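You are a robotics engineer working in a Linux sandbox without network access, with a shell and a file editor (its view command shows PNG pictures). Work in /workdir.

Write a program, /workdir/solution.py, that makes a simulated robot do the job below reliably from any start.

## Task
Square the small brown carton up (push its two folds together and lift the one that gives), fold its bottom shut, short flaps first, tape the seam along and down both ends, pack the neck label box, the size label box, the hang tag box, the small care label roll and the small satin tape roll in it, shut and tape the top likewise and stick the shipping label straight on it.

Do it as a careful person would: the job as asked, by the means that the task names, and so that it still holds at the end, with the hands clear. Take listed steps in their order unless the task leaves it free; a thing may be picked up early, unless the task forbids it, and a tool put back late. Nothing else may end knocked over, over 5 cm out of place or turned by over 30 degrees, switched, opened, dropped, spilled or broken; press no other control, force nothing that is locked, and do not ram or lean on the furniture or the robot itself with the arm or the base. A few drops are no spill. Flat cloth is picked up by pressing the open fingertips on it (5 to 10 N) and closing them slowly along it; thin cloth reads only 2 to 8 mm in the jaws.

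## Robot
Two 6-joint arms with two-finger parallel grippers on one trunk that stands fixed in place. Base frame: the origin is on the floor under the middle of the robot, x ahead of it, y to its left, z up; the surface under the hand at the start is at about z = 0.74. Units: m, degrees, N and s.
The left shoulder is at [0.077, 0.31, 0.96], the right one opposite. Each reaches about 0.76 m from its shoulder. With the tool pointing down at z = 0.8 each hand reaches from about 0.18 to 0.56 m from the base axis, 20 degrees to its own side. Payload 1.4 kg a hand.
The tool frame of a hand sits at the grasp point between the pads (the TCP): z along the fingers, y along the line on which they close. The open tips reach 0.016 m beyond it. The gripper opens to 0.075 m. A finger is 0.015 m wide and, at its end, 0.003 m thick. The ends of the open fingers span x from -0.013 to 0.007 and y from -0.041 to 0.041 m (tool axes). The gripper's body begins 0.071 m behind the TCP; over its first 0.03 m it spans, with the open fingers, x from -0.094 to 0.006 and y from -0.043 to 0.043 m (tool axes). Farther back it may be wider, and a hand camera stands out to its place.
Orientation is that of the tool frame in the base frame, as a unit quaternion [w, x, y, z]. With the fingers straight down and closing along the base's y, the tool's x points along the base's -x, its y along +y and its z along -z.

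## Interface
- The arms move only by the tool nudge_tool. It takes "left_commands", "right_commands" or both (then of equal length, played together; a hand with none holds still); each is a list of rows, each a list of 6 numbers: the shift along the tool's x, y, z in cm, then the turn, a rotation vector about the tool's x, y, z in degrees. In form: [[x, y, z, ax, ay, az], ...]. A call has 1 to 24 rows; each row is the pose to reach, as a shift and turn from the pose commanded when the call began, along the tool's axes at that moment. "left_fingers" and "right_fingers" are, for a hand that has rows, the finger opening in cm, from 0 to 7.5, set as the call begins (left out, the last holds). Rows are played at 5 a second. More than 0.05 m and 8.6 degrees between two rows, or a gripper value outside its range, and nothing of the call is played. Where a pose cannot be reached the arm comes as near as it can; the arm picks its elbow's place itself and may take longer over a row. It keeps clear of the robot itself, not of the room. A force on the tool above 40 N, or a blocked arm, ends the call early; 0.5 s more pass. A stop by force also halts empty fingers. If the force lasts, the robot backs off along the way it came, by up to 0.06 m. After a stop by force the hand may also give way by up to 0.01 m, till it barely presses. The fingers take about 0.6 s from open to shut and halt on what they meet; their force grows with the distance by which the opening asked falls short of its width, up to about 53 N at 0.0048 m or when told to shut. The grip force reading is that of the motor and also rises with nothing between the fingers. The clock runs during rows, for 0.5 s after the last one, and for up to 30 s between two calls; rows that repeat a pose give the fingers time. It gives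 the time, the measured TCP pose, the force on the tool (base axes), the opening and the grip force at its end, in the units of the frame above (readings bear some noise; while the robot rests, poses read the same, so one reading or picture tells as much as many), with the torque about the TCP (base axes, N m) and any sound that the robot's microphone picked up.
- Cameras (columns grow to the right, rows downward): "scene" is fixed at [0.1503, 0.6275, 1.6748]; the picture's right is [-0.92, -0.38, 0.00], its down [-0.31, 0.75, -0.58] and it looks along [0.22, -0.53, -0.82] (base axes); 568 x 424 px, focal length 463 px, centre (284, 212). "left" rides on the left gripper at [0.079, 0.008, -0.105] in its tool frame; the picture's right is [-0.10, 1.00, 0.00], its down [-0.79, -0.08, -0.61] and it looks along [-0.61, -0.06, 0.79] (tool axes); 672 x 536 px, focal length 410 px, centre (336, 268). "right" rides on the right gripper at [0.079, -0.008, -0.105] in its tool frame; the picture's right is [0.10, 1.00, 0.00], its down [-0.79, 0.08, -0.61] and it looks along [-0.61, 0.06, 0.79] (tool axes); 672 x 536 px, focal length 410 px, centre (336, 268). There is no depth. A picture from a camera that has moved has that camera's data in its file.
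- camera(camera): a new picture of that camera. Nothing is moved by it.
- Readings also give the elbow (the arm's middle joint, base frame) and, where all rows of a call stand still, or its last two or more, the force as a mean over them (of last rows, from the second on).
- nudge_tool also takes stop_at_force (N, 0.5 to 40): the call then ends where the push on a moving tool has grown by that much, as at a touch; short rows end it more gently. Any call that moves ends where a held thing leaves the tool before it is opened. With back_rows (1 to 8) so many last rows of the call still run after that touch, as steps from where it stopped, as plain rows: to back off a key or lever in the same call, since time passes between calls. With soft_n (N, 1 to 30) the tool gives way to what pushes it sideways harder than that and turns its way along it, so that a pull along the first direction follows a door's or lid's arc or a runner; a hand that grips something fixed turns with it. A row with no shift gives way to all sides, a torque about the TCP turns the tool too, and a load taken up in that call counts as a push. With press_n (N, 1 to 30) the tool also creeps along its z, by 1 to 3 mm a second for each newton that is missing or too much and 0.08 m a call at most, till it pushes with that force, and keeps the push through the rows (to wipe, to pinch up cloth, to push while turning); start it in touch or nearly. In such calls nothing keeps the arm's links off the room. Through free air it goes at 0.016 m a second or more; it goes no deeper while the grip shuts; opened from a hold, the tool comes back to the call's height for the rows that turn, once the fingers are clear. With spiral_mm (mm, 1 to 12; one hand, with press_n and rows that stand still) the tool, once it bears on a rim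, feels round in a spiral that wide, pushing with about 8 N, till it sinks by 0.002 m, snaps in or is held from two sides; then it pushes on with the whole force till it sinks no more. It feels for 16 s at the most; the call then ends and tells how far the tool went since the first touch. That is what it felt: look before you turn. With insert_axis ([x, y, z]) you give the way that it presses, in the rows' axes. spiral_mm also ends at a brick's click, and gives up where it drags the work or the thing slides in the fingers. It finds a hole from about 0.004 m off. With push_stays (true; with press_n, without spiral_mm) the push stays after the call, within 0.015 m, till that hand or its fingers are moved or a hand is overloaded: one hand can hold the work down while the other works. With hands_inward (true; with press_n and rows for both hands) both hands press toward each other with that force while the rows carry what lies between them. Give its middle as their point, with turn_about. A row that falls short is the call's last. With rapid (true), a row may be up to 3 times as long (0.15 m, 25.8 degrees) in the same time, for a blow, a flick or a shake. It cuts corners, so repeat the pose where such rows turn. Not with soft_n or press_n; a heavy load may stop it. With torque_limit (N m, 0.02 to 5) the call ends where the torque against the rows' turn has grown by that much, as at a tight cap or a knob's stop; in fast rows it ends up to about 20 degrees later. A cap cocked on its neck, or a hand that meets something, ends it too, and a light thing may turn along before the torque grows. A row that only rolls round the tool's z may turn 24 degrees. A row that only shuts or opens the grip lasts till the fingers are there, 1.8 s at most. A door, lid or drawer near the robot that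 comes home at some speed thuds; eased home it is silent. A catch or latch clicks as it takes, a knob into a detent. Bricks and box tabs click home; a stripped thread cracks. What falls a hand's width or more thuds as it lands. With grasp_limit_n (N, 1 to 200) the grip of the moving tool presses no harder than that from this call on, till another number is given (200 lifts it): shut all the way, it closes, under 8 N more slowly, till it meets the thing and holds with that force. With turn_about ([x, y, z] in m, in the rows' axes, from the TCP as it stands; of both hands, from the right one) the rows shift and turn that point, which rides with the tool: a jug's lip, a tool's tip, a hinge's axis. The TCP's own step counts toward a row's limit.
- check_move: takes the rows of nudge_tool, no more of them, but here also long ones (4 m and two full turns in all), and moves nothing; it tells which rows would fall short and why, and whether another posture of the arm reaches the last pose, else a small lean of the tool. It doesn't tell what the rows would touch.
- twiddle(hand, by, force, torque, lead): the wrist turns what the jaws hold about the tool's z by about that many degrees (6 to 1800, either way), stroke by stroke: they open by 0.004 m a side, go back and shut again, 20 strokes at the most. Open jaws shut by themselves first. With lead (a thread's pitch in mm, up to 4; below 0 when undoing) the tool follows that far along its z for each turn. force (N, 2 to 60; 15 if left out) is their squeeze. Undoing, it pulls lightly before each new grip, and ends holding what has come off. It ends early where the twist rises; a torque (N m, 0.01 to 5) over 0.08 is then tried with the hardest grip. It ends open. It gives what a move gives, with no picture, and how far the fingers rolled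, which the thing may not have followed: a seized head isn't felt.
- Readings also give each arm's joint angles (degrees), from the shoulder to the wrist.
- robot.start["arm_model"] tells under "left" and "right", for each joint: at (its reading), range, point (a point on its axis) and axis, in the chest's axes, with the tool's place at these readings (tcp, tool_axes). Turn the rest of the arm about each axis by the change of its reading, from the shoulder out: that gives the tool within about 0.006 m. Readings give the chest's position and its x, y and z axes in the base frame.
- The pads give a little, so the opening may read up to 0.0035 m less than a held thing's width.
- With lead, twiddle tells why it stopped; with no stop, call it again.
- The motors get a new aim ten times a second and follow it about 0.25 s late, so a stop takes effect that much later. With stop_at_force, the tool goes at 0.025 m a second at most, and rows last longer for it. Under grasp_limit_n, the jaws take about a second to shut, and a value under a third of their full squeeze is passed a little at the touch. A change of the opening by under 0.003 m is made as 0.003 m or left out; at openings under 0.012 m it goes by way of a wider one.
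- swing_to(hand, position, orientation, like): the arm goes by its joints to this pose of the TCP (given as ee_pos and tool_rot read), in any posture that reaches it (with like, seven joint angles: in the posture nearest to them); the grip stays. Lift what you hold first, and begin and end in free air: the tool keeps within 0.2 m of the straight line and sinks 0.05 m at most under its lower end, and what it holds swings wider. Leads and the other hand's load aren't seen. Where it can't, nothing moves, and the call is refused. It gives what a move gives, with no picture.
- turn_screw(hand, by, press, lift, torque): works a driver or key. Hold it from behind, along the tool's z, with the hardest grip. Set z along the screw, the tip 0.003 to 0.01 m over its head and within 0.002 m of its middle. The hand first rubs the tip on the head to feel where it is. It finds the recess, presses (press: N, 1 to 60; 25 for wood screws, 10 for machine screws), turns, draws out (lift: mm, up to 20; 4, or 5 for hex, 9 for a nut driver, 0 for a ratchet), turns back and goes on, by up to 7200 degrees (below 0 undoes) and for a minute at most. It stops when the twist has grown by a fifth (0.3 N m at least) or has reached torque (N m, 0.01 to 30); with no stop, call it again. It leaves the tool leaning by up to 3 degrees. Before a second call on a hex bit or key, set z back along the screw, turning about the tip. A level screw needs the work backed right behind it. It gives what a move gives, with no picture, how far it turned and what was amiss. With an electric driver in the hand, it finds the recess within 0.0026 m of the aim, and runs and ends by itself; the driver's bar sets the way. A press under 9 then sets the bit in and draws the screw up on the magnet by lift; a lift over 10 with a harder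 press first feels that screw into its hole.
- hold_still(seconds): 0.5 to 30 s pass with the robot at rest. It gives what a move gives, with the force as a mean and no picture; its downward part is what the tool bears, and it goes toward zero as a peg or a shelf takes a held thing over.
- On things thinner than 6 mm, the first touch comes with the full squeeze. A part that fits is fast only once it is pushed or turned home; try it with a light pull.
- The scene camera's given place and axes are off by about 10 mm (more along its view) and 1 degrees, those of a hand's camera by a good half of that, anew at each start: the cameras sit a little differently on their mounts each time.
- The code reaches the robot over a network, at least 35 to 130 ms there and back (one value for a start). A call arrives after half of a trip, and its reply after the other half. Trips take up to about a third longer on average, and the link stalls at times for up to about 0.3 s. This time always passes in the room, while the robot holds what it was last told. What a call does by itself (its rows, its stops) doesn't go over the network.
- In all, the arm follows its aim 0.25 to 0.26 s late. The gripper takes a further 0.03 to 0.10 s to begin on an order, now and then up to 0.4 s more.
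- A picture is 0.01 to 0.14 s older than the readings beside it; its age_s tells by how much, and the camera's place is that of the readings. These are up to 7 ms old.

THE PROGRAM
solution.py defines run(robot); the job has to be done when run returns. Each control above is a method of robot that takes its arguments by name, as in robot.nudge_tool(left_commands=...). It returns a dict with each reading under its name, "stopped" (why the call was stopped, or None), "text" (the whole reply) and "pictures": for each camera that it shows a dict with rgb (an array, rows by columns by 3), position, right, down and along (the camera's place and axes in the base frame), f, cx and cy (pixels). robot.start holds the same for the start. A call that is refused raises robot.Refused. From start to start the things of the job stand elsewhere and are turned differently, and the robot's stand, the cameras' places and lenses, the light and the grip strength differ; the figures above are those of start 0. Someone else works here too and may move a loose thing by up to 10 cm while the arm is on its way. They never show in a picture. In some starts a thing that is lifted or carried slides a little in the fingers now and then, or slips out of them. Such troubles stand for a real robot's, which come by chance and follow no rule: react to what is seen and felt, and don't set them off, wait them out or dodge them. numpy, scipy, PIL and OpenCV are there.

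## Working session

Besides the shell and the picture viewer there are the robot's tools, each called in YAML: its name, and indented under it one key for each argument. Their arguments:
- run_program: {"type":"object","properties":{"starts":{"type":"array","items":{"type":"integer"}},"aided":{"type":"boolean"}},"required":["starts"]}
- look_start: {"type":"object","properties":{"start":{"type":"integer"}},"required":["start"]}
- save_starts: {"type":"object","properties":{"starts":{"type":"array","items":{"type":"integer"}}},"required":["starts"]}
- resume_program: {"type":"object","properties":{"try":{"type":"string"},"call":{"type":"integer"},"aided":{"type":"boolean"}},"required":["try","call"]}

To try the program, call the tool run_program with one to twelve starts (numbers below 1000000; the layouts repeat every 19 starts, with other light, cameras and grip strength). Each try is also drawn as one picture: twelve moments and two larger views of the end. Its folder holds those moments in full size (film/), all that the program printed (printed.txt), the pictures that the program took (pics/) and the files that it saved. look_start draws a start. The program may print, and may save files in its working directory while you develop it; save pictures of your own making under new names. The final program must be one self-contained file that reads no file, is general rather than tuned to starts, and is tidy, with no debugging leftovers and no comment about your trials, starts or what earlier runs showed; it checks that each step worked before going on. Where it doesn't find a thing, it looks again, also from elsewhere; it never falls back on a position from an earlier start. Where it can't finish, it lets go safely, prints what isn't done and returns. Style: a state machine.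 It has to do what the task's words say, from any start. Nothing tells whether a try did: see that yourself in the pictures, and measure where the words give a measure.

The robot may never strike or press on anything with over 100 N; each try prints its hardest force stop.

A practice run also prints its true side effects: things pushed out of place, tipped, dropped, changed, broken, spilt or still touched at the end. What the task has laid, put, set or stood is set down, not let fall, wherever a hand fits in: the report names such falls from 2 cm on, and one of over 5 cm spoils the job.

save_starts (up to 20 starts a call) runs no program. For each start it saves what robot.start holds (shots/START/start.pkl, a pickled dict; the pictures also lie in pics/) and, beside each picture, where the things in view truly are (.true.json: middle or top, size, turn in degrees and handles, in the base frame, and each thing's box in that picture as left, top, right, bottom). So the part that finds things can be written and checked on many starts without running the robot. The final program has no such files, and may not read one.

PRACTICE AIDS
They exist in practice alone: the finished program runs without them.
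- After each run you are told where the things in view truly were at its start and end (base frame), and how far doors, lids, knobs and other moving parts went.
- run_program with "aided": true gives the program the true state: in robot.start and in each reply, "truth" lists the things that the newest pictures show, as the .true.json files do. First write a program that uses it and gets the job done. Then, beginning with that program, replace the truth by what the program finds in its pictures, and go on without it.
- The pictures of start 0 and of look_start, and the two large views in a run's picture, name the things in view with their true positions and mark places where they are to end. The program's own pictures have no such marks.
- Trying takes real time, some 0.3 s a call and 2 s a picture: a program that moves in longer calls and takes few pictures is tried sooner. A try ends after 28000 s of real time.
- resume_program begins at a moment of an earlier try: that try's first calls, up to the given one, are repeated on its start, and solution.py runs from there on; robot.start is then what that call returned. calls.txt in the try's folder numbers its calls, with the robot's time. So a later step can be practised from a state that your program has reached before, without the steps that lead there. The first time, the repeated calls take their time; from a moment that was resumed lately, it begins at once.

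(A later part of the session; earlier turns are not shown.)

```bash
cd /workdir; ls runs/098_start112; head -5 runs/098_start112/calls.txt; grep -n -i "stop" runs/098_start112/calls.txt | head; ls runs/098_start112/pics | wc -l; cat dev/harness.py
```

```text
calls.txt
film
film.png
pics
printed.txt
solution.py
1 0.8 s swing_to
2 1.6 s swing_to
3 5.2 s nudge_tool
4 5.3 s camera
5 5.5 s camera
670
"""solution.py stub: harness.run(robot, resume=('061_start11', 23), until='tape', most=4). Logs to log.txt, overlays ov/, states st/."""
import sys,os,pickle,time,shutil,traceback,builtins; sys.path.insert(0,'/workdir/build'); sys.path.insert(0,'/workdir/dev')
import program as P
from program import *
from offline import overlay,classes
np.set_printoptions(suppress=True,precision=1,linewidth=250)
def mm(v): return '('+','.join(f'{1000*x:.0f}' for x in v)+')'
def short(t):
    if t is None: return 'None'
    s=f'{t.name} {mm((t.x,t.y))} {t.yaw:.1f}'
    if getattr(t,'edge',0): s+=f' EDGE{t.edge}'
    if isinstance(t,Carton): s+=f' {t.stance} w{t.wall:.0f} n{t.near:.0f} f{t.far:.0f} r{t.right:.0f} l{t.left:.0f}'
    return s
class Spy:
    def __init__(s,robot):
        s.robot,s.Refused,s.start=robot,robot.Refused,robot.start; s.calls=0; s.t=robot.start['time_s']; s.truth={}; s.last=robot.start; s.pics=0
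        s.to_world=np.eye(4); s.f=open('log.txt','w',buffering=1)
    def log(s,*a): print(f'{s.calls:3d} {s.t:5.0f}',*a,file=s.f)
    def __getattr__(s,name):
        def call(**k):
            try: r=getattr(s.robot,name)(**k)
            except s.Refused as e: s.log('REFUSED',name,str(e)[:300]); raise
            s.calls+=1; s.pics+=name=='camera'; s.t=r.get('time_s',s.t); s.truth={t['name']:t for t in r.get('truth',[])}
            if name!='camera': s.last=r
            for l in r.get('text','').split('\n'):
                if any(w in l for w in ('heard','leant','out of reach','stopped','short')) and not l.startswith('truth'): s.log('  TEXT',l[:240])
            return r
        return call
    def true(s,thing):
        "truth minus estimate, world frame"
        T=next((v for n,v in s.truth.items() if n.endswith(thing.name) and 'centre' in v),None)
        if T is None: return ''
        c=apply(s.to_world,vec(*T['centre'])); yaw=T['yaw']+azimuth(s.to_world[:3,0])
        if isinstance(thing,Carton):
            mine=min(thing.panels()[0][[0,2]],key=lambda p:math.dist(p,c)); out=f'err {mm(c-mine)} {wrap(yaw+90-thing.yaw,180):.0f} tilt {T["tilt"]}'
            for n,v in s.truth.items():
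                if 'carton' in n and 'now' in v and (n.endswith('left wall') or ('flap' in n and ('top' in n)==(thing.stance=='upright'))): out+=f' {n.split()[3][0] if "flap" in n else "W"}{v["now"]:.0f}'
            return out
        return f'err {mm(c[:2]-thing.place[:2])} z{1000*c[2]:.0f} {wrap(yaw-thing.yaw+90*isinstance(thing,Label),thing.period):.0f} tilt {T.get("tilt")}'
def run(robot,resume=None,until=None,most=5,edit=None,count=999,drops=None,stop_on=()):
    spy=Spy(robot); os.makedirs('ov',exist_ok=True); os.makedirs('st',exist_ok=True); shutil.copy('/workdir/build/program.py','program.txt')
    n=0
    if resume:
        n=resume[1]; d=pickle.load(open(f'/workdir/runs/{resume[0]}/st/{n:03d}.pkl','rb')); job=d['job']
        spy.calls,spy.to_world=d['calls'],d['to_world']; job.rig.robot=spy; job.state=getattr(job,d['state']); job.rig.read(robot.start)
        if n and 'table' not in job.scene: job.rig.table=job.layout.table=job.scene.note(Table(*pickle.load(open('/workdir/tmp/tables.pkl','rb'))[int(resume[0].split('start')[1])%19]))
        job.fallen=getattr(job,'fallen',None)
        if edit: edit(job)
    else: job=Job(spy)
    def where(): return '/'.join(f.name for f in traceback.extract_stack()[:-2] if f.filename.endswith('program.py') and f.name not in('step','play','move'))+':'+str([f.lineno for f in traceback.extract_stack() if f.filename.endswith('program.py') and f.name==(job.state.__name__)][:1])
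    play=Rig.play
    rnd=np.random.default_rng(int(os.getcwd().split('start')[-1].split('_')[0])+int(os.getcwd().split('/')[-1][:3])*1000); dropped=collections.Counter()
    def drop(rig,m):
        "practice only: lets the held thing go on the way, to try the recovery"
        arm=m[0].arm
        if drops and 'tip' in drops and len(m)==1 and arm.held is not None and arm in job.taken and 'travel' in where() and isinstance(job.taken[arm][0],Good) and not dropped[job.taken[arm][0].name] and dropped['tip']<drops['tip']:
            thing,T0=job.taken[arm]; dropped[thing.name]+=1; w0=arm.width; kinds=[1,2] if not thing.round else [1]; kind=int(rnd.choice(kinds)); opts=[]
            G=inverse(thing.frame)@T0
            for k in (kind,1):
              for ang in (65,-65,55,-55):
                for yaw in (0,25,-25,50,-50):
                    F=thing.frame.copy(); F[:3,:3]=rot_z(yaw)@F[:3,:3]@rot(EX if k==1 else EY,ang); pts=apply(F@inverse(thing.frame),np.vstack(thing.solids())); F[:2,3]+=thing.place[:2]-pts.mean(0)[:2]; F[2,3]+=TABLE+0.012-pts[:,2].min()
                    if Reach(arm,[F@G,raised(F@G,0.05)],w0+0.02,gap=0.004).ease(job.scene.boxes(thing)+FIXTURES[:1])>0.3: opts.append(F@G)
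            if opts:
                dropped['tip']+=1; T=opts[0]
                play(rig,arm.to(raised(T,0.05),T)); play(rig,arm.stay(4,grip=min(OPEN,w0+0.02)),grasp_limit_n=200)
                play(rig,arm.to(shifted(T,-T[:3,2]*0.04+EZ*0.03))); play(rig,arm.stay(4,grip=0.0))
                spy.camera(camera='scene'); R=next((v for n,v in spy.truth.items() if n.endswith(thing.name)),None)
                spy.log('DROP',thing.name,kind,'->',R and (mm(R['centre']),R['yaw'],R.get('tilt')))
                raise Setback('a move was stopped (practice tip)')
        if not drops or len(m)>1 or arm.held is None or arm not in job.taken: return
        w=where(); thing=job.taken[arm][0]; kind='gun' if isinstance(thing,Gun) else 'good'
        if kind not in drops or 'travel' not in w or len(m[0].rows)<4: return
        chance,count,high=drops[kind]
        if dropped[kind]>=count or rnd.random()>chance: return
        rows=m[0].rows; low=[(apply(arm.tool(q),arm.held[:,:3])[:,2]-arm.held[:,3]).min()-TABLE for q in rows]
        ks=[k for k in range(1,len(rows)-1) if low[k]<high]
        if not ks: return
        k=int(rnd.choice(ks)); dropped[kind]+=1; w0=arm.width
        play(rig,Motion(arm,rows[:k],[ZERO])); play(rig,Motion(arm,rows[k:k+2],[ZERO],min(OPEN,w0+0.02)),grasp_limit_n=200); arm.load=None
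        play(rig,arm.stay(4,grip=0.0))
        for a in rig.arms: rig.synchronise(a)
        spy.camera(camera='scene'); T=next((v for n,v in spy.truth.items() if n.endswith(thing.name)),None)
        spy.log('DROP',thing.name,w[-40:],f'row {k}/{len(rows)} low {low[k]:.3f} at',mm(arm.actual[:3,3]),'->',T and (mm(T['centre']),T['yaw'],T.get('tilt')))
        raise Setback('a move was stopped (practice drop)')
    def logged(rig,*m,**o):
        try: drop(rig,m); play(rig,*m,**o)
        finally:
            w=where(); free='travel' in w; c=job.scene.get('carton')
            if job.state.__name__ in DETAIL and not free: show(job,w[-22:],*(x.arm for x in m))
            else: spy.log(' ',w,*(f'{x.arm.name[0].upper()} lag{mm(x.arm.lag)}'+('' if free else f' F{np.round(spy.last[x.arm.name+"_wrist_force"]).astype(int).tolist()} w{1000*x.arm.width:.1f}') for x in m),'|',spy.true(c) if c else '')
    Rig.play=logged
    seen=[0]
    def shown(kind,thing,views,r):
        spy.log('   ',kind,f'q{r[1]:.2f}',short(r[0]),'|',spy.true(r[0]),f'[ov{seen[0]}]')
        vs=sorted(views,key=lambda v:-(v.cover(r[0].marks())&v.clear).sum())[:2]
        if vs: cv2.imwrite(f'ov/{seen[0]}.jpg',np.hstack([overlay(v,[r[0]]) for v in vs])[:420,:,::-1])
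        if len(views)<5:
            keep=[(v.arm.name,v.q,v.width,v.other,v.lens,v.focal,cv2.imencode('.png',v.rgb)[1]) for v in views]
            pickle.dump((thing,r,keep,dict(job.scene),n),open(f'ov/{seen[0]}.pkl','wb'))
        seen[0]+=1; return r
    fit0,find0,share0=P.fit,P.find,Eyes.taped
    P.fit=lambda t,v,s,o=(): shown('fit',t,v,fit0(t,v,s,o))
    P.find=lambda t,v,s,o: shown('find',t,v,find0(t,v,s,o))
    def share(*a):
        r=share0(*a); spy.log('    share',r,'pic',spy.pics); return r
    Eyes.taped=share
    shift0=P.gun_shift
    def shift(a,b):
        r=shift0(a,b); spy.log('    gun_shift',r,'pic',spy.pics); return r
    P.gun_shift=shift
    look0=Eyes.look
    def look(*a,**k):
        r=look0(*a,**k)
        if job.state.__name__ in DETAIL: scene_pic(job)
        return r
    Eyes.look=look
    cal=P.calibrate
    def calibrate(arms,views,carton):
        pickle.dump([(v.arm.name,v.q,v.width,v.other,v.lens,v.focal,cv2.imencode('.png',v.rgb)[1]) for v in views],open('survey.pkl','wb'))
        c=cal(arms,views,carton); T=spy.truth.get('small brown carton')
        if T: spy.to_world=pose(rot_z(c.yaw),(c.x,c.y,0))@inverse(pose(rot_z(T['yaw']+90),(*T['centre'][:2],0)))
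        spy.log('calibrated',short(c),T and (T['centre'],T['yaw']),*(a.offset for a in arms)); return c
    P.calibrate=calibrate
    said=[]
    P.print=lambda *a: (spy.log('PRINT',*a),said.append(a[0]),builtins.print(f'{spy.t:.0f}',*a))
    base=sum(job.setbacks.values())
    try:
        while job.state:
            name=job.state.__name__; fallen=job.fallen; state,job.state,job.rig.robot=job.state,None,None
            pickle.dump(dict(job=job,state=name,calls=spy.calls,to_world=spy.to_world),open(f'st/{n:03d}.pkl','wb')); job.state,job.rig.robot=state,spy
            spy.log(f'STATE {n} {name}'+' (recover)'*bool(fallen))
            if (name==until and not fallen) or sum(job.setbacks.values())-base>=most or count==0 or any(w in t for w in stop_on for t in said): break
            job.step(); n+=1; count-=1
            if name=='survey' and job.layout:
                L=job.layout; spy.log('LAYOUT',*(short(t)[7:24] for t in (L.blank,L.bottom,L.spit,L.top)),short(L.parked)); pickle.dump((job.scene,L.table),open('scene.pkl','wb'))
    except Exception: spy.log(traceback.format_exc()); print(traceback.format_exc(limit=-2))
    print('end',n,job.state and job.state.__name__,len(job.done)); return job
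def show(job,tag,*arms):
    "truth of carton parts in the frame of the scene's carton"
    spy=job.rig.robot; c=job.carton; I=inverse(c.frame)@spy.to_world; out=[]
    for n,v in sorted(spy.truth.items()):
        k=n.replace('small brown carton','').split()
        if 'carton' not in n or 'inside' in n: continue
        if not k or k==['back','wall']: out.append(('F' if not k else 'B')+mm(apply(I,vec(*v['centre'])))+(f'y{wrap(v["yaw"]+azimuth(I[:3,0])+90,180):.0f}' if not k else ''))
        if 'now' in v and (k==['left','wall'] or 'flap' in k) and abs(v['now'])>1.5: out.append(f'{k[0][0]}{k[1][0]}{v["now"]:.0f}')
    spy.log('SHOW',tag,*out,*(a.name[0].upper()+mm(rot_z(-c.yaw)@a.lag)+'ff'+nn(rot_z(-c.yaw)@a.push[:3])+'+'+nn(rot_z(-c.yaw)@residual(a)) for a in arms))
def nn(v): return '('+','.join(f'{x:.1f}' for x in v)+')'
DETAIL=set()
def residual(arm):
    "extra force at the fingertips that the joint errors show"
    T=arm.goal; p=apply(T,vec(-.008,0,.008)); J=np.column_stack([(apply(arm.tool(arm.aim+.01*e),vec(-.008,0,.008))-p)/rad(.01) for e in np.eye(6)])
    w=1/STIFFNESS; return np.linalg.lstsq(J.T*w[:,None],rad(arm.aim-arm.q),rcond=None)[0]
def scene_pic(job): job.rig.robot.camera(camera='scene')
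def gunshow(job,tag):
    "true roller centre in the carton's frame (across, along, over the lid) and the gun's true axis"
    spy=job.rig.robot; scene_pic(job); g=spy.truth.get('red tape gun'); c=job.carton; I=inverse(c.frame)@spy.to_world
    exp=inverse(c.frame)@job.right.actual@inverse(TAPING_GRIP)
    if not g: spy.log('GUN',tag,'unseen',job.rig.sounds); return
    m,h=apply(I,vec(*g['centre'])),apply(I,vec(*g['handles'][0]))
    H=vec(-.0935,-.019,0); d=m-h; ang=math.atan2(-d[1],-d[2])-math.atan2(.019,.0935)
    R=np.column_stack([(0,-math.sin(ang),-math.cos(ang)),(0,-math.cos(ang),math.sin(ang)),-EX])
    spy.log('GUN',tag,'centre',mm(m-EZ*LID),'read',mm(exp[:3,3]-EZ*LID),'lean %.1f'%deg(ang),'dx',mm(d[:1]),'roller',mm(m+R@ROLLER-EZ*LID),'read',mm(apply(exp,ROLLER)-EZ*LID),g['yaw'],g['tilt'],'res',nn(rot_z(-c.yaw)@residual(job.right)),job.rig.sounds,spy.true(c))
```

```bash
cd /workdir; cat runs/098_start112/printed.txt | head -5; ls runs/098_start112/film; ls runs/098_start112/pics | head -8; cat runs/098_start112/pics/$(ls runs/098_start112/pics | grep json | head -1); cat dev/pics.py; cat dev/mont.py; awk '$2>560 && $2<700' runs/098_start112/calls.txt | awk '{printf "%s:%s:%s ", $1,$2,substr($4,1,3)}'
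```

```text
fold_near_flap: the near flap did not fold
run_tape: the tape gun has snagged
recover: the tape gun was not found
recover: the tape gun was not found
recover: the tape gun was not found
00_0s.png
01_33s.png
02_93s.png
03_135s.png
04_199s.png
05_285s.png
06_450s.png
07_620s.png
08_767s.png
09_898s.png
10_1108s.png
11_1264s.png
000_left.json
000_left.png
000_right.json
000_right.png
000_scene.json
000_scene.png
005_left.json
005_left.png
{"position": [0.2115, 0.5653, 1.0573], "right": [0.0864, 0.9962, 0.014], "down": [0.7845, -0.0766, 0.6152], "along": [0.614, -0.0423, -0.7882], "f": 410.2, "cx": 336.0, "cy": 268.0, "age_s": 0.037}"""python dev/pics.py RUN:N ... [-c cols] : the program's N-th pictures side by side -> tmp/m.png"""
import sys,glob,cv2,numpy as np
a=sys.argv[1:]; cols=3
if '-c' in a: i=a.index('-c'); cols=int(a[i+1]); del a[i:i+2]
ims=[]
for x in a:
    r,n=x.split(':'); r=r.replace('_','_start') if 'start' not in r else r
    fs=sorted(f for f in glob.glob(f'/workdir/runs/{r}/pics/*.png') if not f.split('/')[-1].startswith('000'))
    im=cv2.resize(cv2.imread(fs[int(n)-1]),(448,357),interpolation=cv2.INTER_AREA); cv2.putText(im,x+' '+fs[int(n)-1].split('/')[-1],(4,14),0,.45,(0,255,255)); ims.append(im)
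while len(ims)%cols: ims.append(ims[0]*0)
cv2.imwrite('/workdir/tmp/m.png',np.vstack([np.hstack(ims[i:i+cols]) for i in range(0,len(ims),cols)]))
import sys,glob
from PIL import Image, ImageDraw
# usage: mont.py out cols scale files...
out,cols,sc=sys.argv[1],int(sys.argv[2]),float(sys.argv[3]); fs=sys.argv[4:]
ims=[Image.open(f).convert('RGB') for f in fs]
W=int(max(i.width for i in ims)*sc); H=int(max(i.height for i in ims)*sc)
rows=(len(ims)+cols-1)//cols
M=Image.new('RGB',(W*cols,H*rows))
for k,(f,i) in enumerate(zip(fs,ims)):
    s=min(W/i.width,H/i.height); i=i.resize((int(i.width*s),int(i.height*s)),Image.LANCZOS)
    ImageDraw.Draw(i).text((3,2),f.split('/')[-1][:-4],fill=(255,255,0))
    M.paste(i,((k%cols)*W,(k//cols)*H))
M.save(out)
311:562.2:nud 312:562.3:cam 313:563.5:nud 314:564.7:nud 315:565.9:nud 316:568.4:nud 317:568.5:cam 318:570.5:nud 319:570.6:cam 320:574.8:nud 321:574.9:cam 322:577.2:nud 323:577.3:cam 324:580.9:nud 325:580.9:cam 326:583.5:nud 327:583.6:cam 328:586.2:nud 329:586.3:cam 330:589.0:nud 331:589.0:cam 332:591.5:nud 333:591.5:cam 334:592.6:hol 335:592.7:cam 336:594.9:nud 337:594.9:cam 338:598.1:nud 339:598.2:cam 340:603.3:nud 341:603.4:cam 342:605.3:nud 343:605.3:cam 344:609.4:nud 345:609.5:cam 346:612.5:nud 347:612.6:cam 348:615.3:nud 349:615.4:cam 350:617.7:nud 351:617.8:cam 352:618.9:hol 353:618.9:cam 354:620.0:hol 355:620.1:cam 356:621.2:hol 357:621.3:cam 358:622.4:hol 359:624.7:nud 360:624.8:cam 361:626.5:nud 362:626.6:cam 363:627.7:hol 364:627.8:cam 365:631.4:nud 366:631.5:cam 367:633.7:nud 368:633.8:cam 369:635.8:nud 370:635.9:cam 371:639.0:nud 372:639.1:cam 373:642.4:nud 374:642.4:cam 375:643.7:nud 376:644.9:nud 377:646.1:nud 378:650.5:nud 379:650.5:cam 380:654.9:nud 381:655.0:cam 382:657.4:nud 383:657.5:cam 384:658.6:hol 385:658.6:cam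 386:661.6:nud 387:661.6:cam 388:664.4:nud 389:664.4:cam 390:666.4:nud 391:666.5:cam 392:668.9:nud 393:669.0:cam 394:672.8:nud 395:672.9:cam 396:674.7:nud 397:674.8:cam 398:677.0:nud 399:677.0:cam 400:679.2:nud 401:679.3:cam 402:680.4:hol 403:680.5:cam 404:683.0:nud 405:683.1:cam 406:685.2:nud 407:685.3:cam 408:687.4:nud 409:687.5:cam 410:691.1:nud 411:691.1:cam 412:693.5:nud 413:693.6:cam 414:695.9:nud 415:695.9:cam 416:698.1:nud 417:698.2:cam 
```

```bash
cd /workdir; cat src/h_eyes.py
```

```text
# ------------------------------------------------------------------------------------------ finding things

PLACE = {'x': 0.015, 'y': 0.015, 'yaw': 6}
HINT, MATCH, SURE = 0.3, 0.55, 0.75
UNSEEN = [block((0.17, -0.9, TABLE), (1.1, 0.9, 0.87)), block((0.62, -0.9, TABLE), (1.1, 0.9, 1.1)),
          block((0.42, -0.9, TABLE), (1.1, -0.58, 1.7))]
SURVEY = (((0.36, 0.36), (0.36, -0.47)), ((0.6, 0.32), (0.62, -0.36)), ((0.42, 0.1), (0.62, -0.08)))
OUTSKIRTS = ((0.45, -0.62), (0.2, -0.62), (0.0, -0.65), (0.7, -0.55), (0.38, -0.2), (0.3, 0.52), (0.55, 0.52),
             (0.25, 0.15), (0.72, 0.1))


def find(thing, views, spreads, others):
    """Searches whole pictures for a thing; its best fit and how well that matches."""
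    evidence = [Evidence(view, thing, others) for view in views]
    marks = [apply(inverse(pose(rot_z(thing.yaw), (thing.x, thing.y, 0))), mark) for mark in thing.marks()]
    points = np.vstack(marks)
    middle, size = (points.min(0) + points.max(0)) / 2, np.ptp(points[:, :2], axis=0).max()
    parts = [mark.mean(0) for mark in marks] if len(marks) < 3 else [middle]

    def guess(point, yaw, part=middle):
        return thing.placed((*(point - rot_z(yaw) @ part)[:2], yaw))

    def promise(point):
        near = sorted(evidence, key=lambda item: -item.amount(point, size / 2))[:3]
        guesses = [guess(point, yaw, part) for yaw in thing.turns(point) for part in parts]
        covers = [sum(item.overlap(each.marks()) for item in near) for each in guesses]
        order = np.argsort(covers)[::-1]
        area = sum(item.view.cover(guesses[order[0]].marks()).sum() for item in near)
        return max(covers) / (1 + area), [guesses[k] for k in order[:4]], near

    spreads = thing.unknowns({**spreads, 'x': size / 6, 'y': size / 6, 'yaw': 15})
    patches = [(abs(math.log(count / (1 + item.view.cover(guess(point, thing.yaw).marks()).sum()))), point)
               for item in evidence for point, count in item.view.blobs(item.score > 0, middle[2])]
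    spots, best = [], (thing, 0.0)
    for misfit, point in sorted(patches, key=lambda patch: patch[0]):
        if misfit < 1.5 and len(spots) < 30 and all(math.dist(point, spot) > size / 3 for spot in spots):
            spots.append(point)
    for _, guesses, near in sorted(map(promise, spots), key=lambda lead: -lead[0])[:4]:
        rough = max((search(each, near, spreads) for each in guesses), key=lambda result: result[1])[0]
        best = max(best, refine(rough, near, spreads), key=lambda result: result[1])
        if best[1] > SURE:
            break
    return best


def find_table(views):
    """Fits the table top to the places that show its colour and to those that show the floor round it."""
    cells = np.stack(np.meshgrid(np.arange(-40, 120), np.arange(-100, 100), 0, indexing='ij'), -1)[:, :, 0] / 100
    top, floor = (sum(lookup(view.has(colour), view.pixels(cells + TABLE * EZ)).astype(int) for view in views)
                  for colour in (Colour.TABLE, Colour.FLOOR))
    top, floor = np.float32(top > 3 * floor), np.float32(floor > top)
    offsets = np.moveaxis(np.mgrid[-80:81, -80:81], 0, -1) / 100

    def fitted(yaw):
        depth = Table(0, 0, yaw).margin(offsets)
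        inside, rim = np.float32(depth > 0), np.float32(np.abs(depth) < 0.04)
        score = (cv2.filter2D(top, -1, inside * (0.1 + 0.3 * rim), borderType=cv2.BORDER_CONSTANT)
                 + cv2.filter2D(floor, -1, rim * (1 - inside) - inside, borderType=cv2.BORDER_CONSTANT))
        return score.max(), Table(*cells.reshape(-1, 3)[score.argmax(), :2], yaw)

    score, table = max(map(fitted, np.arange(-60, 61, 1.5)), key=lambda result: result[0])
    if score < 500:
        raise Setback('the table was not seen')
    return table


def patch(x, y):
    return lattice([block((x - 0.15, y - 0.15, TABLE), (x + 0.15, y + 0.15, TABLE))], 0.075)


def nearest(arms, spot):
    return min(arms, key=lambda arm: math.dist(arm.root[:2], spot))


class Eyes:
    """Takes the hand cameras to where they see things, and keeps the scene up to date."""

    def __init__(self, rig, scene):
        self.rig, self.scene = rig, scene

    def shoot(self, subjects, boxes, distances=(0.42, 0.56), elevations=(50, 88), earlier=(), side=EZ):
        """A picture by each arm of the points given for it, rather from one side and not as the earlier ones."""
        goals = {}
        for arm, points in subjects.items():
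            other = self.rig.other(arm)
            Q, cameras, shown = viewpoints(arm, points, distances, elevations, boxes,
                                           Body(other, goals[other], OPEN) if other in goals else at_rest(other))
            novelty = np.min([np.linalg.norm(cameras[:, :3, 3] - view.camera[:3, 3], axis=1) for view in earlier]
                             + [np.full(len(Q), 0.15)], axis=0)
            merit = 4 * shown + 8 * novelty - cameras[:, :3, 2] @ side - np.abs(Q - arm.aim).max(1) / 150
            if len(Q):
                goals[arm] = Q[np.argmax(merit)]
        if goals:
            self.rig.travel(goals, boxes, grip=OPEN, rest=1)
        return [self.rig.photograph(arm) for arm in goals]

    def survey(self):
        """Calibrates the arms against the flat carton and finds every thing."""
        self.scene.clear()
        views = [view for spots in SURVEY
                 for view in self.shoot({arm: patch(*spot) for arm, spot in zip(self.rig.arms, spots)}, UNSEEN)]
        blank = self.rough_blank(views)
        for arm in self.rig.arms:
            views += self.walk_round(arm, blank)
        self.scene.note(calibrate(self.rig.arms, views, blank))
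        self.scene.note(find_table(views))
        board, quality = find(Board(0, 0, 0), views, {}, self.scene.values())
        if quality > HINT:
            self.scene.note(board)
        plainest_first = sorted(GOODS, key=lambda good: isinstance(good, PrintedRoll))
        for thing in (Gun(0.45, -0.5, 0), Label(0.6, -0.3, 0), *plainest_first):
            self.seek([thing], views, self.rig.arms, UNSEEN)
        label = self.scene['shipping label']
        self.scene.note(label.placed(self.scene.note(self.feeder_under(label, views)).place))

    @staticmethod
    def feeder_under(label, views):
        """The feeder is at that end of the label where the pictures show least else than its dark colour."""
        def doubt(feeder):
            pixels = [view.flags[view.cover(feeder.solids()) & ~view.cover(label.solids(), 3) & view.clear]
                      for view in views]
            return np.mean(np.concatenate(pixels) != int(feeder.colour))

        return min((Feeder(label.x, label.y, wrap(label.yaw + turn)) for turn in (0, 180)), key=doubt)

    @staticmethod
    def rough_blank(views):
        """The flat carton is by far the largest patch of card."""
        patches = [(size * math.dist(point, view.camera[:3, 3]) ** 2, point) for view in views
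                   for point, size in view.blobs(view.has(Colour.CARD), TABLE)]
        if not patches:
            raise Setback('the flat carton was not found')
        point = max(patches, key=lambda each: each[0])[1]
        evidence = [Evidence(view, Carton(0, 0, 0)) for view in views]
        guesses = [Carton(*(point + rot_z(yaw) @ EY * WIDTH / 2)[:2], yaw) for yaw in range(-50, 51, 25)]
        return max((search(guess, evidence, {'x': 0.04, 'y': 0.04, 'yaw': 15}) for guess in guesses),
                   key=lambda result: result[1])[0]

    def walk_round(self, arm, blank):
        """Pictures of the flat carton from postures as unlike each other as can be."""
        other = self.rig.other(arm)
        self.rig.travel({other: other.rest}, UNSEEN)
        points = np.array([blank.at(0, y, z) for y in np.linspace(-0.185, 0.185, 6) for z in (-0.127, 0.127)])
        Q, _, shown = viewpoints(arm, points, (0.27, 0.48), (38, 88), UNSEEN, at_rest(other))
        if not len(Q):
            raise Setback('the flat carton cannot be looked at')
        Q, chosen, views = Q[shown >= min(0.7, np.percentile(shown, 80))], [arm.aim], []
        for _ in range(8):
            unlike = np.linalg.norm((Q[:, None] - np.array(chosen)) * (1.5, 1.5, 1, 1, 1.5, 0.6), axis=2).min(1)
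            chosen.append(Q[np.argmax(unlike)])
        while len(chosen) > 1:
            closest = 1 + np.argmin(np.abs(np.array(chosen[1:]) - arm.aim).max(1))
            self.rig.travel({arm: chosen.pop(closest)}, UNSEEN, rest=1)
            views.append(self.rig.photograph(arm))
        return views

    def seek(self, states, views, arms, boxes):
        """Finds a thing in the pictures at hand, or else looks over the table for it, adding to them.

        If it may be in several states, it takes two close views to tell them apart.
        """
        def best(pictures):
            return max((find(state, pictures, {}, others) for state in states), key=lambda result: result[1])

        thing = states[0]
        spots = sorted([*OUTSKIRTS, *sum(SURVEY, ())], key=lambda spot: math.dist(spot, thing.place[:2]))
        new, others = views, self.scene.others(thing)
        while True:
            found, quality = best(new) if new else (None, 0.0)
            if quality > HINT and (quality < SURE or states[1:]):
                closer = []
                for _ in states[:2]:
                    closer += self.inspect(found, [nearest(arms, found.place[:2])], boxes, earlier=views + closer)
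                found, quality = best(closer)
                views += closer
            if quality > MATCH:
                return self.scene.note(found)
            if not spots:
                raise Setback(f'the {thing.name} was not found')
            spot = spots.pop(0)
            new = self.shoot({nearest(arms, spot): patch(*spot)}, boxes + self.scene.boxes(), (0.36, 0.56),
                             earlier=views)
            views += new

    def inspect(self, thing, arms, boxes, further=0.0, earlier=()):
        """Pictures of a thing from as near as shows the whole of it."""
        points = thing.points()[::3 if isinstance(thing, Carton) else 1]
        size = np.ptp(points, axis=0).max()
        distances = (0.17 + 0.45 * size + further, 0.3 + 0.6 * size + further)
        return self.shoot(dict.fromkeys(arms, points), boxes + self.scene.boxes(), distances, (40, 80), earlier)

    def match(self, states, views, spreads):
        """The thing as the pictures show it, starting from the states that it may be in; or None."""
        others, best = self.scene.others(states[0]), (None, MATCH)
        for fitting, state in itertools.product((fit, find), states):
            found, quality = fitting(state, views, state.unknowns(spreads), others)
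            if quality > best[1]:
                best = replace(found, yaw=state.yaw + wrap(found.yaw - state.yaw, state.period)), quality
            if best[0] and state is states[-1]:
                return self.scene.note(best[0])
        return None

    def sight(self, thing, arms, otherwise=(), **spreads):
        """A thing that is expected in that state, or else in others, or None; spreads name what may differ."""
        views = []
        self.scene.note(thing)
        for further in (0.0, 0.08):
            views += self.inspect(thing, arms, [], further, views)
            found = views and self.match([thing, *otherwise], views, {**PLACE, **spreads})
            if found:
                return found
        return None

    def look(self, thing, arms, otherwise=(), **spreads):
        """Like sight, but a thing that is not where it was is searched for."""
        found = self.sight(thing, arms, otherwise, **spreads)
        if not found and isinstance(thing, Carton):
            raise Setback('the carton does not look as it should')
        return found or self.seek([thing], [], arms, [])

    def retrace(self, thing):
        """A thing that has fallen, wherever and in whichever way it has come to rest."""
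        arms, spot = self.rig.arms, thing.place[:2]
        views = self.shoot({nearest(arms, spot): patch(*spot)}, self.scene.boxes(), (0.3, 0.5))
        return self.seek(thing.stances(), views, arms, [])

    def glance(self, thing, arm):
        """A last look from where the hand hovers, in case the thing has been moved meanwhile; None if unsure."""
        spreads = thing.unknowns({**PLACE, 'base': 0.003})
        found, quality = fit(thing, [self.rig.photograph(arm)], spreads, self.scene.others(thing))
        if quality < SURE:
            return None
        self.scene.note(replace(found, base=TABLE))
        return found

    def taped(self, points, aside, normal, tint, arm):
        """Whether the points on the carton are by tint redder than the card aside, or glint; None if unseen."""
        for view in self.shoot({arm: points}, self.scene.boxes(), (0.2, 0.36), (20, 85), side=3 * unit(normal + EZ)):
            beside = np.vstack([points + aside, points - aside])
            facing = unit(view.camera[:3, 3] - points.mean(0)) @ normal > 0.2
            if facing and min(view.shows(points), view.shows(beside)) > 0.4:
                red, green, blue = np.log(view.colours(points) / np.median(view.colours(beside), axis=0)).T
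                return bool(np.mean((red - green > tint) | (blue > 0.25)) > 0.8)
        return None
```

```bash
cd /workdir; awk '$2>430 && $2<565' runs/098_start112/calls.txt | awk '{printf "%s:%s:%s ", $1,$2,substr($4,1,3)}'; echo; python dev/mont.py tmp/m.png 3 0.7 runs/098_start113/film/11*.png runs/098_start123/film/11*.png runs/098_start120/film/11*.png
```

```text
228:431.6:nud 229:433.6:nud 230:435.0:nud 231:438.1:nud 232:438.2:cam 233:441.3:nud 234:441.4:cam 235:447.1:nud 236:450.1:nud 237:450.2:cam 238:451.8:nud 239:455.4:nud 240:456.6:nud 241:456.7:cam 242:458.3:nud 243:464.4:nud 244:464.4:cam 245:465.5:hol 246:465.6:cam 247:467.6:nud 248:469.0:nud 249:470.4:nud 250:473.2:nud 251:474.4:nud 252:478.7:nud 253:479.9:nud 254:481.6:nud 255:486.4:nud 256:489.5:nud 257:490.3:swi 258:491.2:swi 259:492.4:nud 260:493.6:nud 261:494.8:nud 262:500.1:nud 263:500.2:cam 264:502.0:nud 265:502.1:cam 266:506.7:nud 267:506.8:cam 268:508.6:nud 269:508.7:cam 270:511.6:nud 271:511.7:cam 272:514.5:nud 273:514.6:cam 274:517.4:nud 275:517.5:cam 276:521.6:nud 277:521.6:cam 278:524.0:nud 279:524.1:cam 280:526.2:nud 281:526.3:cam 282:529.5:nud 283:529.6:cam 284:532.5:nud 285:532.5:cam 286:535.4:nud 287:535.4:cam 288:538.1:nud 289:538.2:cam 290:539.3:nud 291:539.4:cam 292:541.6:nud 293:541.7:cam 294:544.1:nud 295:544.2:cam 296:545.3:hol 297:545.4:cam 298:546.5:hol 299:546.6:cam 300:547.7:hol 301:547.8:cam 302:548.9:hol 303:551.3:nud 304:551.4:cam 305:553.6:nud 306:553.6:cam 307:555.6:nud 308:555.7:cam 309:558.8:nud 310:558.9:cam 311:562.2:nud 312:562.3:cam 313:563.5:nud 314:564.7:nud 
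```

View /workdir/runs/098_start123/film.png

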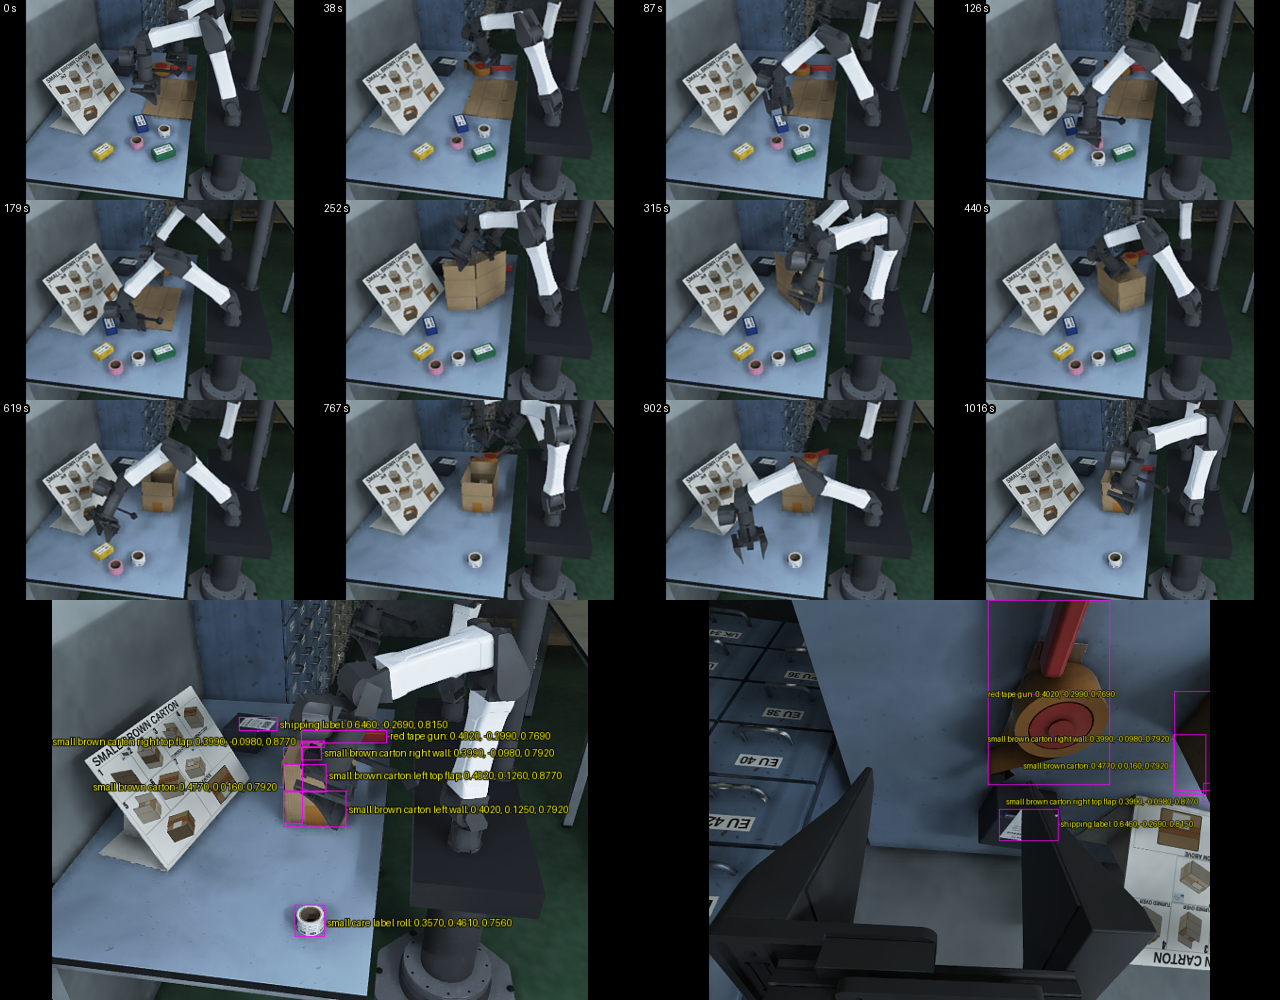

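View /workdir/runs/098_start113/film.png

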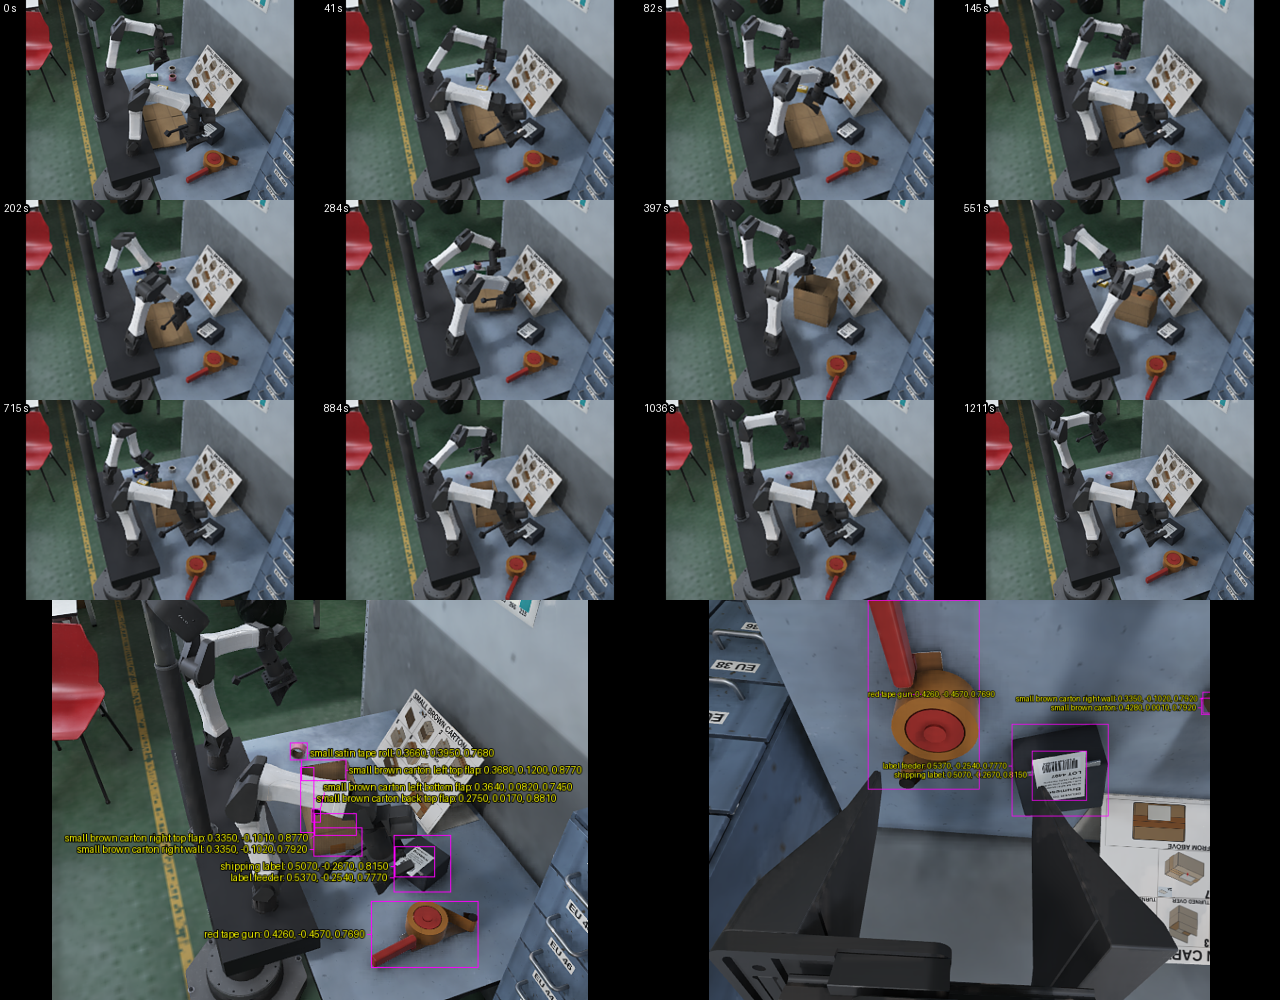

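```bash
cd /workdir; awk '$2>60 && $2<160' runs/098_start113/calls.txt | awk '{printf "%s:%s:%s ", $1,$2,substr($4,1,3)}'; echo; echo; awk '$2>610 && $2<770' runs/098_start123/calls.txt | awk '{printf "%s:%s:%s ", $1,$2,substr($4,1,3)}'; ls runs/098_start113/pics | grep png | sed -n 24,40p | tr '\n' ' '
```

```text
39:61.0:nud 40:61.0:cam 41:66.5:nud 42:67.6:nud 43:67.7:cam 44:71.9:nud 45:72.0:cam 46:74.6:nud 47:74.6:cam 48:81.7:nud 49:81.7:cam 50:94.9:nud 51:95.0:cam 52:96.4:nud 53:99.4:nud 54:100.7:nud 55:102.3:nud 56:103.7:nud 57:104.4:nud 58:105.8:nud 59:107.1:nud 60:107.2:cam 61:110.0:nud 62:110.1:cam 63:111.5:nud 64:114.6:nud 65:116.0:nud 66:119.5:nud 67:120.8:nud 68:121.6:nud 69:123.0:nud 70:124.3:nud 71:124.3:cam 72:127.2:nud 73:127.5:cam 74:128.8:nud 75:131.8:nud 76:133.2:nud 77:135.3:nud 78:136.7:nud 79:137.4:nud 80:138.9:nud 81:140.2:nud 82:140.3:cam 83:142.2:nud 84:142.3:cam 85:144.7:nud 86:144.8:cam 87:147.0:nud 88:147.0:cam 89:149.4:nud 90:149.4:cam 91:152.6:nud 92:152.7:cam 93:156.1:nud 94:156.2:cam 95:158.9:nud 96:159.0:cam 

312:612.9:nud 313:613.0:cam 314:613.1:cam 315:618.7:nud 316:620.0:nud 317:620.1:cam 318:623.9:nud 319:624.0:cam 320:627.4:nud 321:628.8:nud 322:631.8:nud 323:633.4:nud 324:638.9:nud 325:641.9:nud 326:642.7:nud 327:644.1:nud 328:646.7:nud 329:649.8:nud 330:649.9:cam 331:650.0:cam 332:655.9:nud 333:659.1:nud 334:659.2:cam 335:660.6:nud 336:663.9:nud 337:665.5:nud 338:671.4:nud 339:673.6:nud 340:677.0:nud 341:677.8:nud 342:679.1:nud 343:682.1:nud 344:685.3:nud 345:685.3:cam 346:685.4:cam 347:691.0:nud 348:691.1:cam 349:692.4:nud 350:693.7:nud 351:694.9:nud 352:698.4:nud 353:698.5:cam 354:698.6:cam 355:703.2:nud 356:703.3:cam 357:704.5:nud 358:707.5:nud 359:709.1:nud 360:713.3:nud 361:716.3:nud 362:717.0:nud 363:718.5:nud 364:721.0:nud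 365:724.2:nud 366:724.2:cam 367:724.3:cam 368:728.7:nud 369:728.8:cam 370:730.8:nud 371:730.9:cam 372:733.1:nud 373:733.2:cam 374:735.2:nud 375:735.3:cam 376:737.4:nud 377:737.5:cam 378:739.9:nud 379:740.0:cam 380:742.2:nud 381:742.2:cam 382:744.5:nud 383:744.6:cam 384:747.8:nud 385:747.9:cam 386:750.4:nud 387:750.5:cam 388:753.3:nud 389:753.4:cam 390:756.4:nud 391:756.4:cam 392:758.3:nud 393:758.4:cam 394:760.3:nud 395:760.3:cam 396:761.7:nud 397:763.0:nud 398:764.2:nud 399:767.4:nud 400:767.4:cam 401:767.5:cam 056_right.png 058_right.png 061_left.png 064_left.png 075_left.png 077_left.png 088_left.png 091_left.png 101_left.png 103_left.png 106_left.png 108_left.png 110_left.png 113_left.png 115_left.png 117_left.png 120_left.png 
```

```bash
cd /workdir; sed -n 1,215p src/e_models.py
```

```text
# ------------------------------------------------------------------------------------ the things of the job

class Colour(enum.IntFlag):
    FLOOR, TABLE, CARD, TAPE, RED, PINK, GREEN, YELLOW, BLUE, WHITE, DARK = (1 << k for k in range(11))


@dataclass(frozen=True)
class Thing:
    """Something on the table: solids are its shape, marks the part of that in its colour, boxes what arms avoid."""
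    x: float
    y: float
    yaw: float
    other_colours, period, supports = Colour.WHITE, 180, ()

    @property
    def frame(self):
        return pose(rot_z(self.yaw), (self.x, self.y, TABLE))

    @property
    def place(self):
        return vec(self.x, self.y, self.yaw)

    def placed(self, place):
        return replace(self, x=float(place[0]), y=float(place[1]), yaw=float(place[2]))

    def at(self, *point):
        return apply(self.frame, vec(*point))

    def over(self, *point):
        """A point in level axes that start on the table under the thing."""
        return vec(self.x, self.y, TABLE) + rot_z(self.yaw) @ point

    def toward(self, direction):
        return rot_z(self.yaw) @ direction

    def solids(self):
        return [corners(box) for box in self.boxes()]

    def marks(self):
        return self.solids()

    def turns(self, point):
        """The ways in which it may be turned if it stands at a point."""
        return range(-self.period // 2, self.period // 2, 20)

    def unknowns(self, spreads):
        """What a fit may vary, and by about how much."""
        return spreads

    def points(self):
        return np.vstack(self.marks())


LENGTH, WIDTH, CARD, FLAP = 0.22, 0.15, 0.0035, 0.0765
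LONG_HINGE, SHORT_HINGE, LID = 0.0505, 0.0465, 0.0523
FLAPS = {'near': -EX, 'right': -EY, 'far': EX, 'left': EY}


@dataclass(frozen=True)
class Carton(Thing):
    """A tube of four walls with a flap at either end of each.

    Its frame sits in the middle of the tube: y along the seam to the left, z toward the end that is being
    worked on. The stance is 'lying' (on a long wall, whose middle is x and y), 'inverted' (on its open top
    flaps) or 'upright'. wall is the angle at the corners of the tube; a flap is at 90 when it is shut.
    """
    stance: str = 'lying'
    wall: float = 2.0
    near: float = 0.0
    right: float = 0.0
    far: float = 0.0
    left: float = 0.0
    name, colour, other_colours = 'carton', Colour.CARD | Colour.TAPE, Colour.DARK

    @property
    def across(self):
        return vec(sin(self.wall), -cos(self.wall), 0) * WIDTH

    def frame(self):
        if self.stance == 'lying':
            R = rot_z(self.yaw) @ np.column_stack([EZ, EY, -EX])
            return pose(R, vec(self.x, self.y, TABLE + CARD) + R @ self.across / 2)
        height = LID if self.stance == 'upright' else LONG_HINGE + FLAP
        return pose(rot_z(self.yaw), (self.x, self.y, TABLE + height))

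    def shut(self):
        return replace(self, **dict.fromkeys(FLAPS, 90.0))

    def opened(self):
        return replace(self, **dict.fromkeys(FLAPS, 0.0))

    def turned_over(self):
        """It has much the same outline either way up: bottom shut and up, or top open and up."""
        if self.stance == 'inverted':
            return replace(self.opened(), stance='upright', wall=180 - self.wall)
        return replace(self.shut(), stance='inverted', wall=180 - self.wall)

    def unknowns(self, spreads):
        return spreads if self.stance == 'lying' else {'wall': 2.5, **spreads}

    def panels(self):
        """Middles, axes and half sizes of the four walls, the four upper and the four lower flaps."""
        along = np.array([-EY, unit(self.across), EY, -unit(self.across)])
        out = np.cross(along, EZ)
        middle = np.array([-self.across, -EY * LENGTH, self.across, EY * LENGTH]) / 2
        half, hinge = vec(LENGTH, WIDTH, LENGTH, WIDTH) / 2, vec(LONG_HINGE, SHORT_HINGE, LONG_HINGE, SHORT_HINGE)
        ones = np.ones(4)
        parts = [(middle + out * CARD / 2, np.tile(EZ, (4, 1)), out, half, hinge)]
        lower = 90.0 * ones if self.stance == 'upright' else 0 * ones
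        for up, angles in ((EZ, vec(self.near, self.right, self.far, self.left)), (-EZ, lower)):
            c, s = cos(angles)[:, None], sin(angles)[:, None]
            way, face = up * c - out * s, out * c + up * s
            parts.append((middle + out * CARD / 2 + np.outer(hinge, up) + way * FLAP / 2, way, face,
                          half - 0.00275, ones * FLAP / 2))
        centres, ways, faces, lengths, heights = (np.concatenate(column) for column in zip(*parts))
        R = self.frame[:3, :3] @ np.stack([np.cross(ways, faces), ways, faces], 2)
        return apply(self.frame, centres), R, np.column_stack([lengths, heights, np.full(12, CARD / 2)])

    def solids(self):
        centres, R, halves = self.panels()
        return list(centres[:, None] + (SIGNS * halves[:, None]) @ R.transpose(0, 2, 1))

    def boxes(self):
        return [(pose(R, centre), half) for centre, R, half in zip(*self.panels())]


ON_EDGE = rot(EX, 90)


@dataclass(frozen=True)
class Portable(Thing):
    """Something that is carried, and stands at the height base.

    Its rests are the ways in which it can stand, the proper one first. After a fall it may stand on an edge;
    its underside then faces along y.
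    """
    base: float = TABLE
    edge: int = 0

    @property
    def frame(self):
        return pose(rot_z(self.yaw), (self.x, self.y, self.base)) @ self.rests[self.edge]

    def stances(self):
        return [replace(self, yaw=-90.0, edge=edge) for edge in range(len(self.rests))]

    def toppled(self, side):
        """How it lies once it has been tipped off its edge, along y or against it."""
        x, y, _ = self.over(0, side * (self.thickness / 2 + self.centre[2] - TABLE), 0)
        return replace(self, x=x, y=y, yaw=self.yaw + azimuth(ON_EDGE.T @ self.rests[self.edge][:3, 0]), edge=0)


@dataclass(frozen=True)
class Good(Portable):
    """A box or a roll to be packed."""
    name: str = ''
    size: tuple = ()
    colour: Colour = Colour.WHITE
    round: bool = False

    @property
    def rests(self):
        length, width, height = self.size
        on_side = pose(ON_EDGE, (0, height / 2, width / 2))
        on_end = pose(ON_EDGE @ rot_z(90), (0, height / 2, length / 2))
        return [np.eye(4), on_side] + [on_end] * (not self.round)

    @property
    def centre(self):
        return self.at(0, 0, self.thickness / 2)

    @property
    def thickness(self):
        return self.size[2]

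    def boxes(self):
        length, width, height = self.size
        return [block((-length / 2, -width / 2, 0), (length / 2, width / 2, height), self.frame)]

    def solids(self):
        if self.round:
            return [apply(self.frame, cylinder(0, 0, self.size[0] / 2, 0, self.size[2]))]
        return super().solids()

    def turns(self, point):
        return [self.yaw] if self.round and not self.edge else super().turns(point)

    def unknowns(self, spreads):
        return {key: spread for key, spread in spreads.items() if key != 'yaw' or self.edge or not self.round}

    def balls(self, tool):
        """Balls that cover it, in the frame of a tool that holds it."""
        points = apply(inverse(tool), lattice([(T, half - 0.012) for T, half in self.boxes()], 0.04))
        return np.c_[points, np.full(len(points), 0.014)]


class PrintedRoll(Good):
    """A roll whose own colour is too like the table's; it is known by the mouth of its card core."""

    def turns(self, point):
        """On edge, it is the mouth toward the robot that shows."""
        return azimuth(point) + np.arange(-170, 0, 20) if self.edge else [self.yaw]

    def marks(self):
        return [apply(self.frame, cylinder(0, 0, 0.0222, self.size[2], self.size[2]))]


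GOODS = tuple(kind(0, 0, 0, name=name, size=size, colour=colour, round=size[0] == size[1])
              for kind, name, size, colour in ((Good, 'neck label box', (0.09, 0.05, 0.034), Colour.GREEN),
                                               (Good, 'size label box', (0.075, 0.045, 0.03), Colour.YELLOW),
                                               (Good, 'hang tag box', (0.095, 0.052, 0.036), Colour.BLUE),
                                               (PrintedRoll, 'care label roll', (0.055, 0.055, 0.032), Colour.CARD),
```

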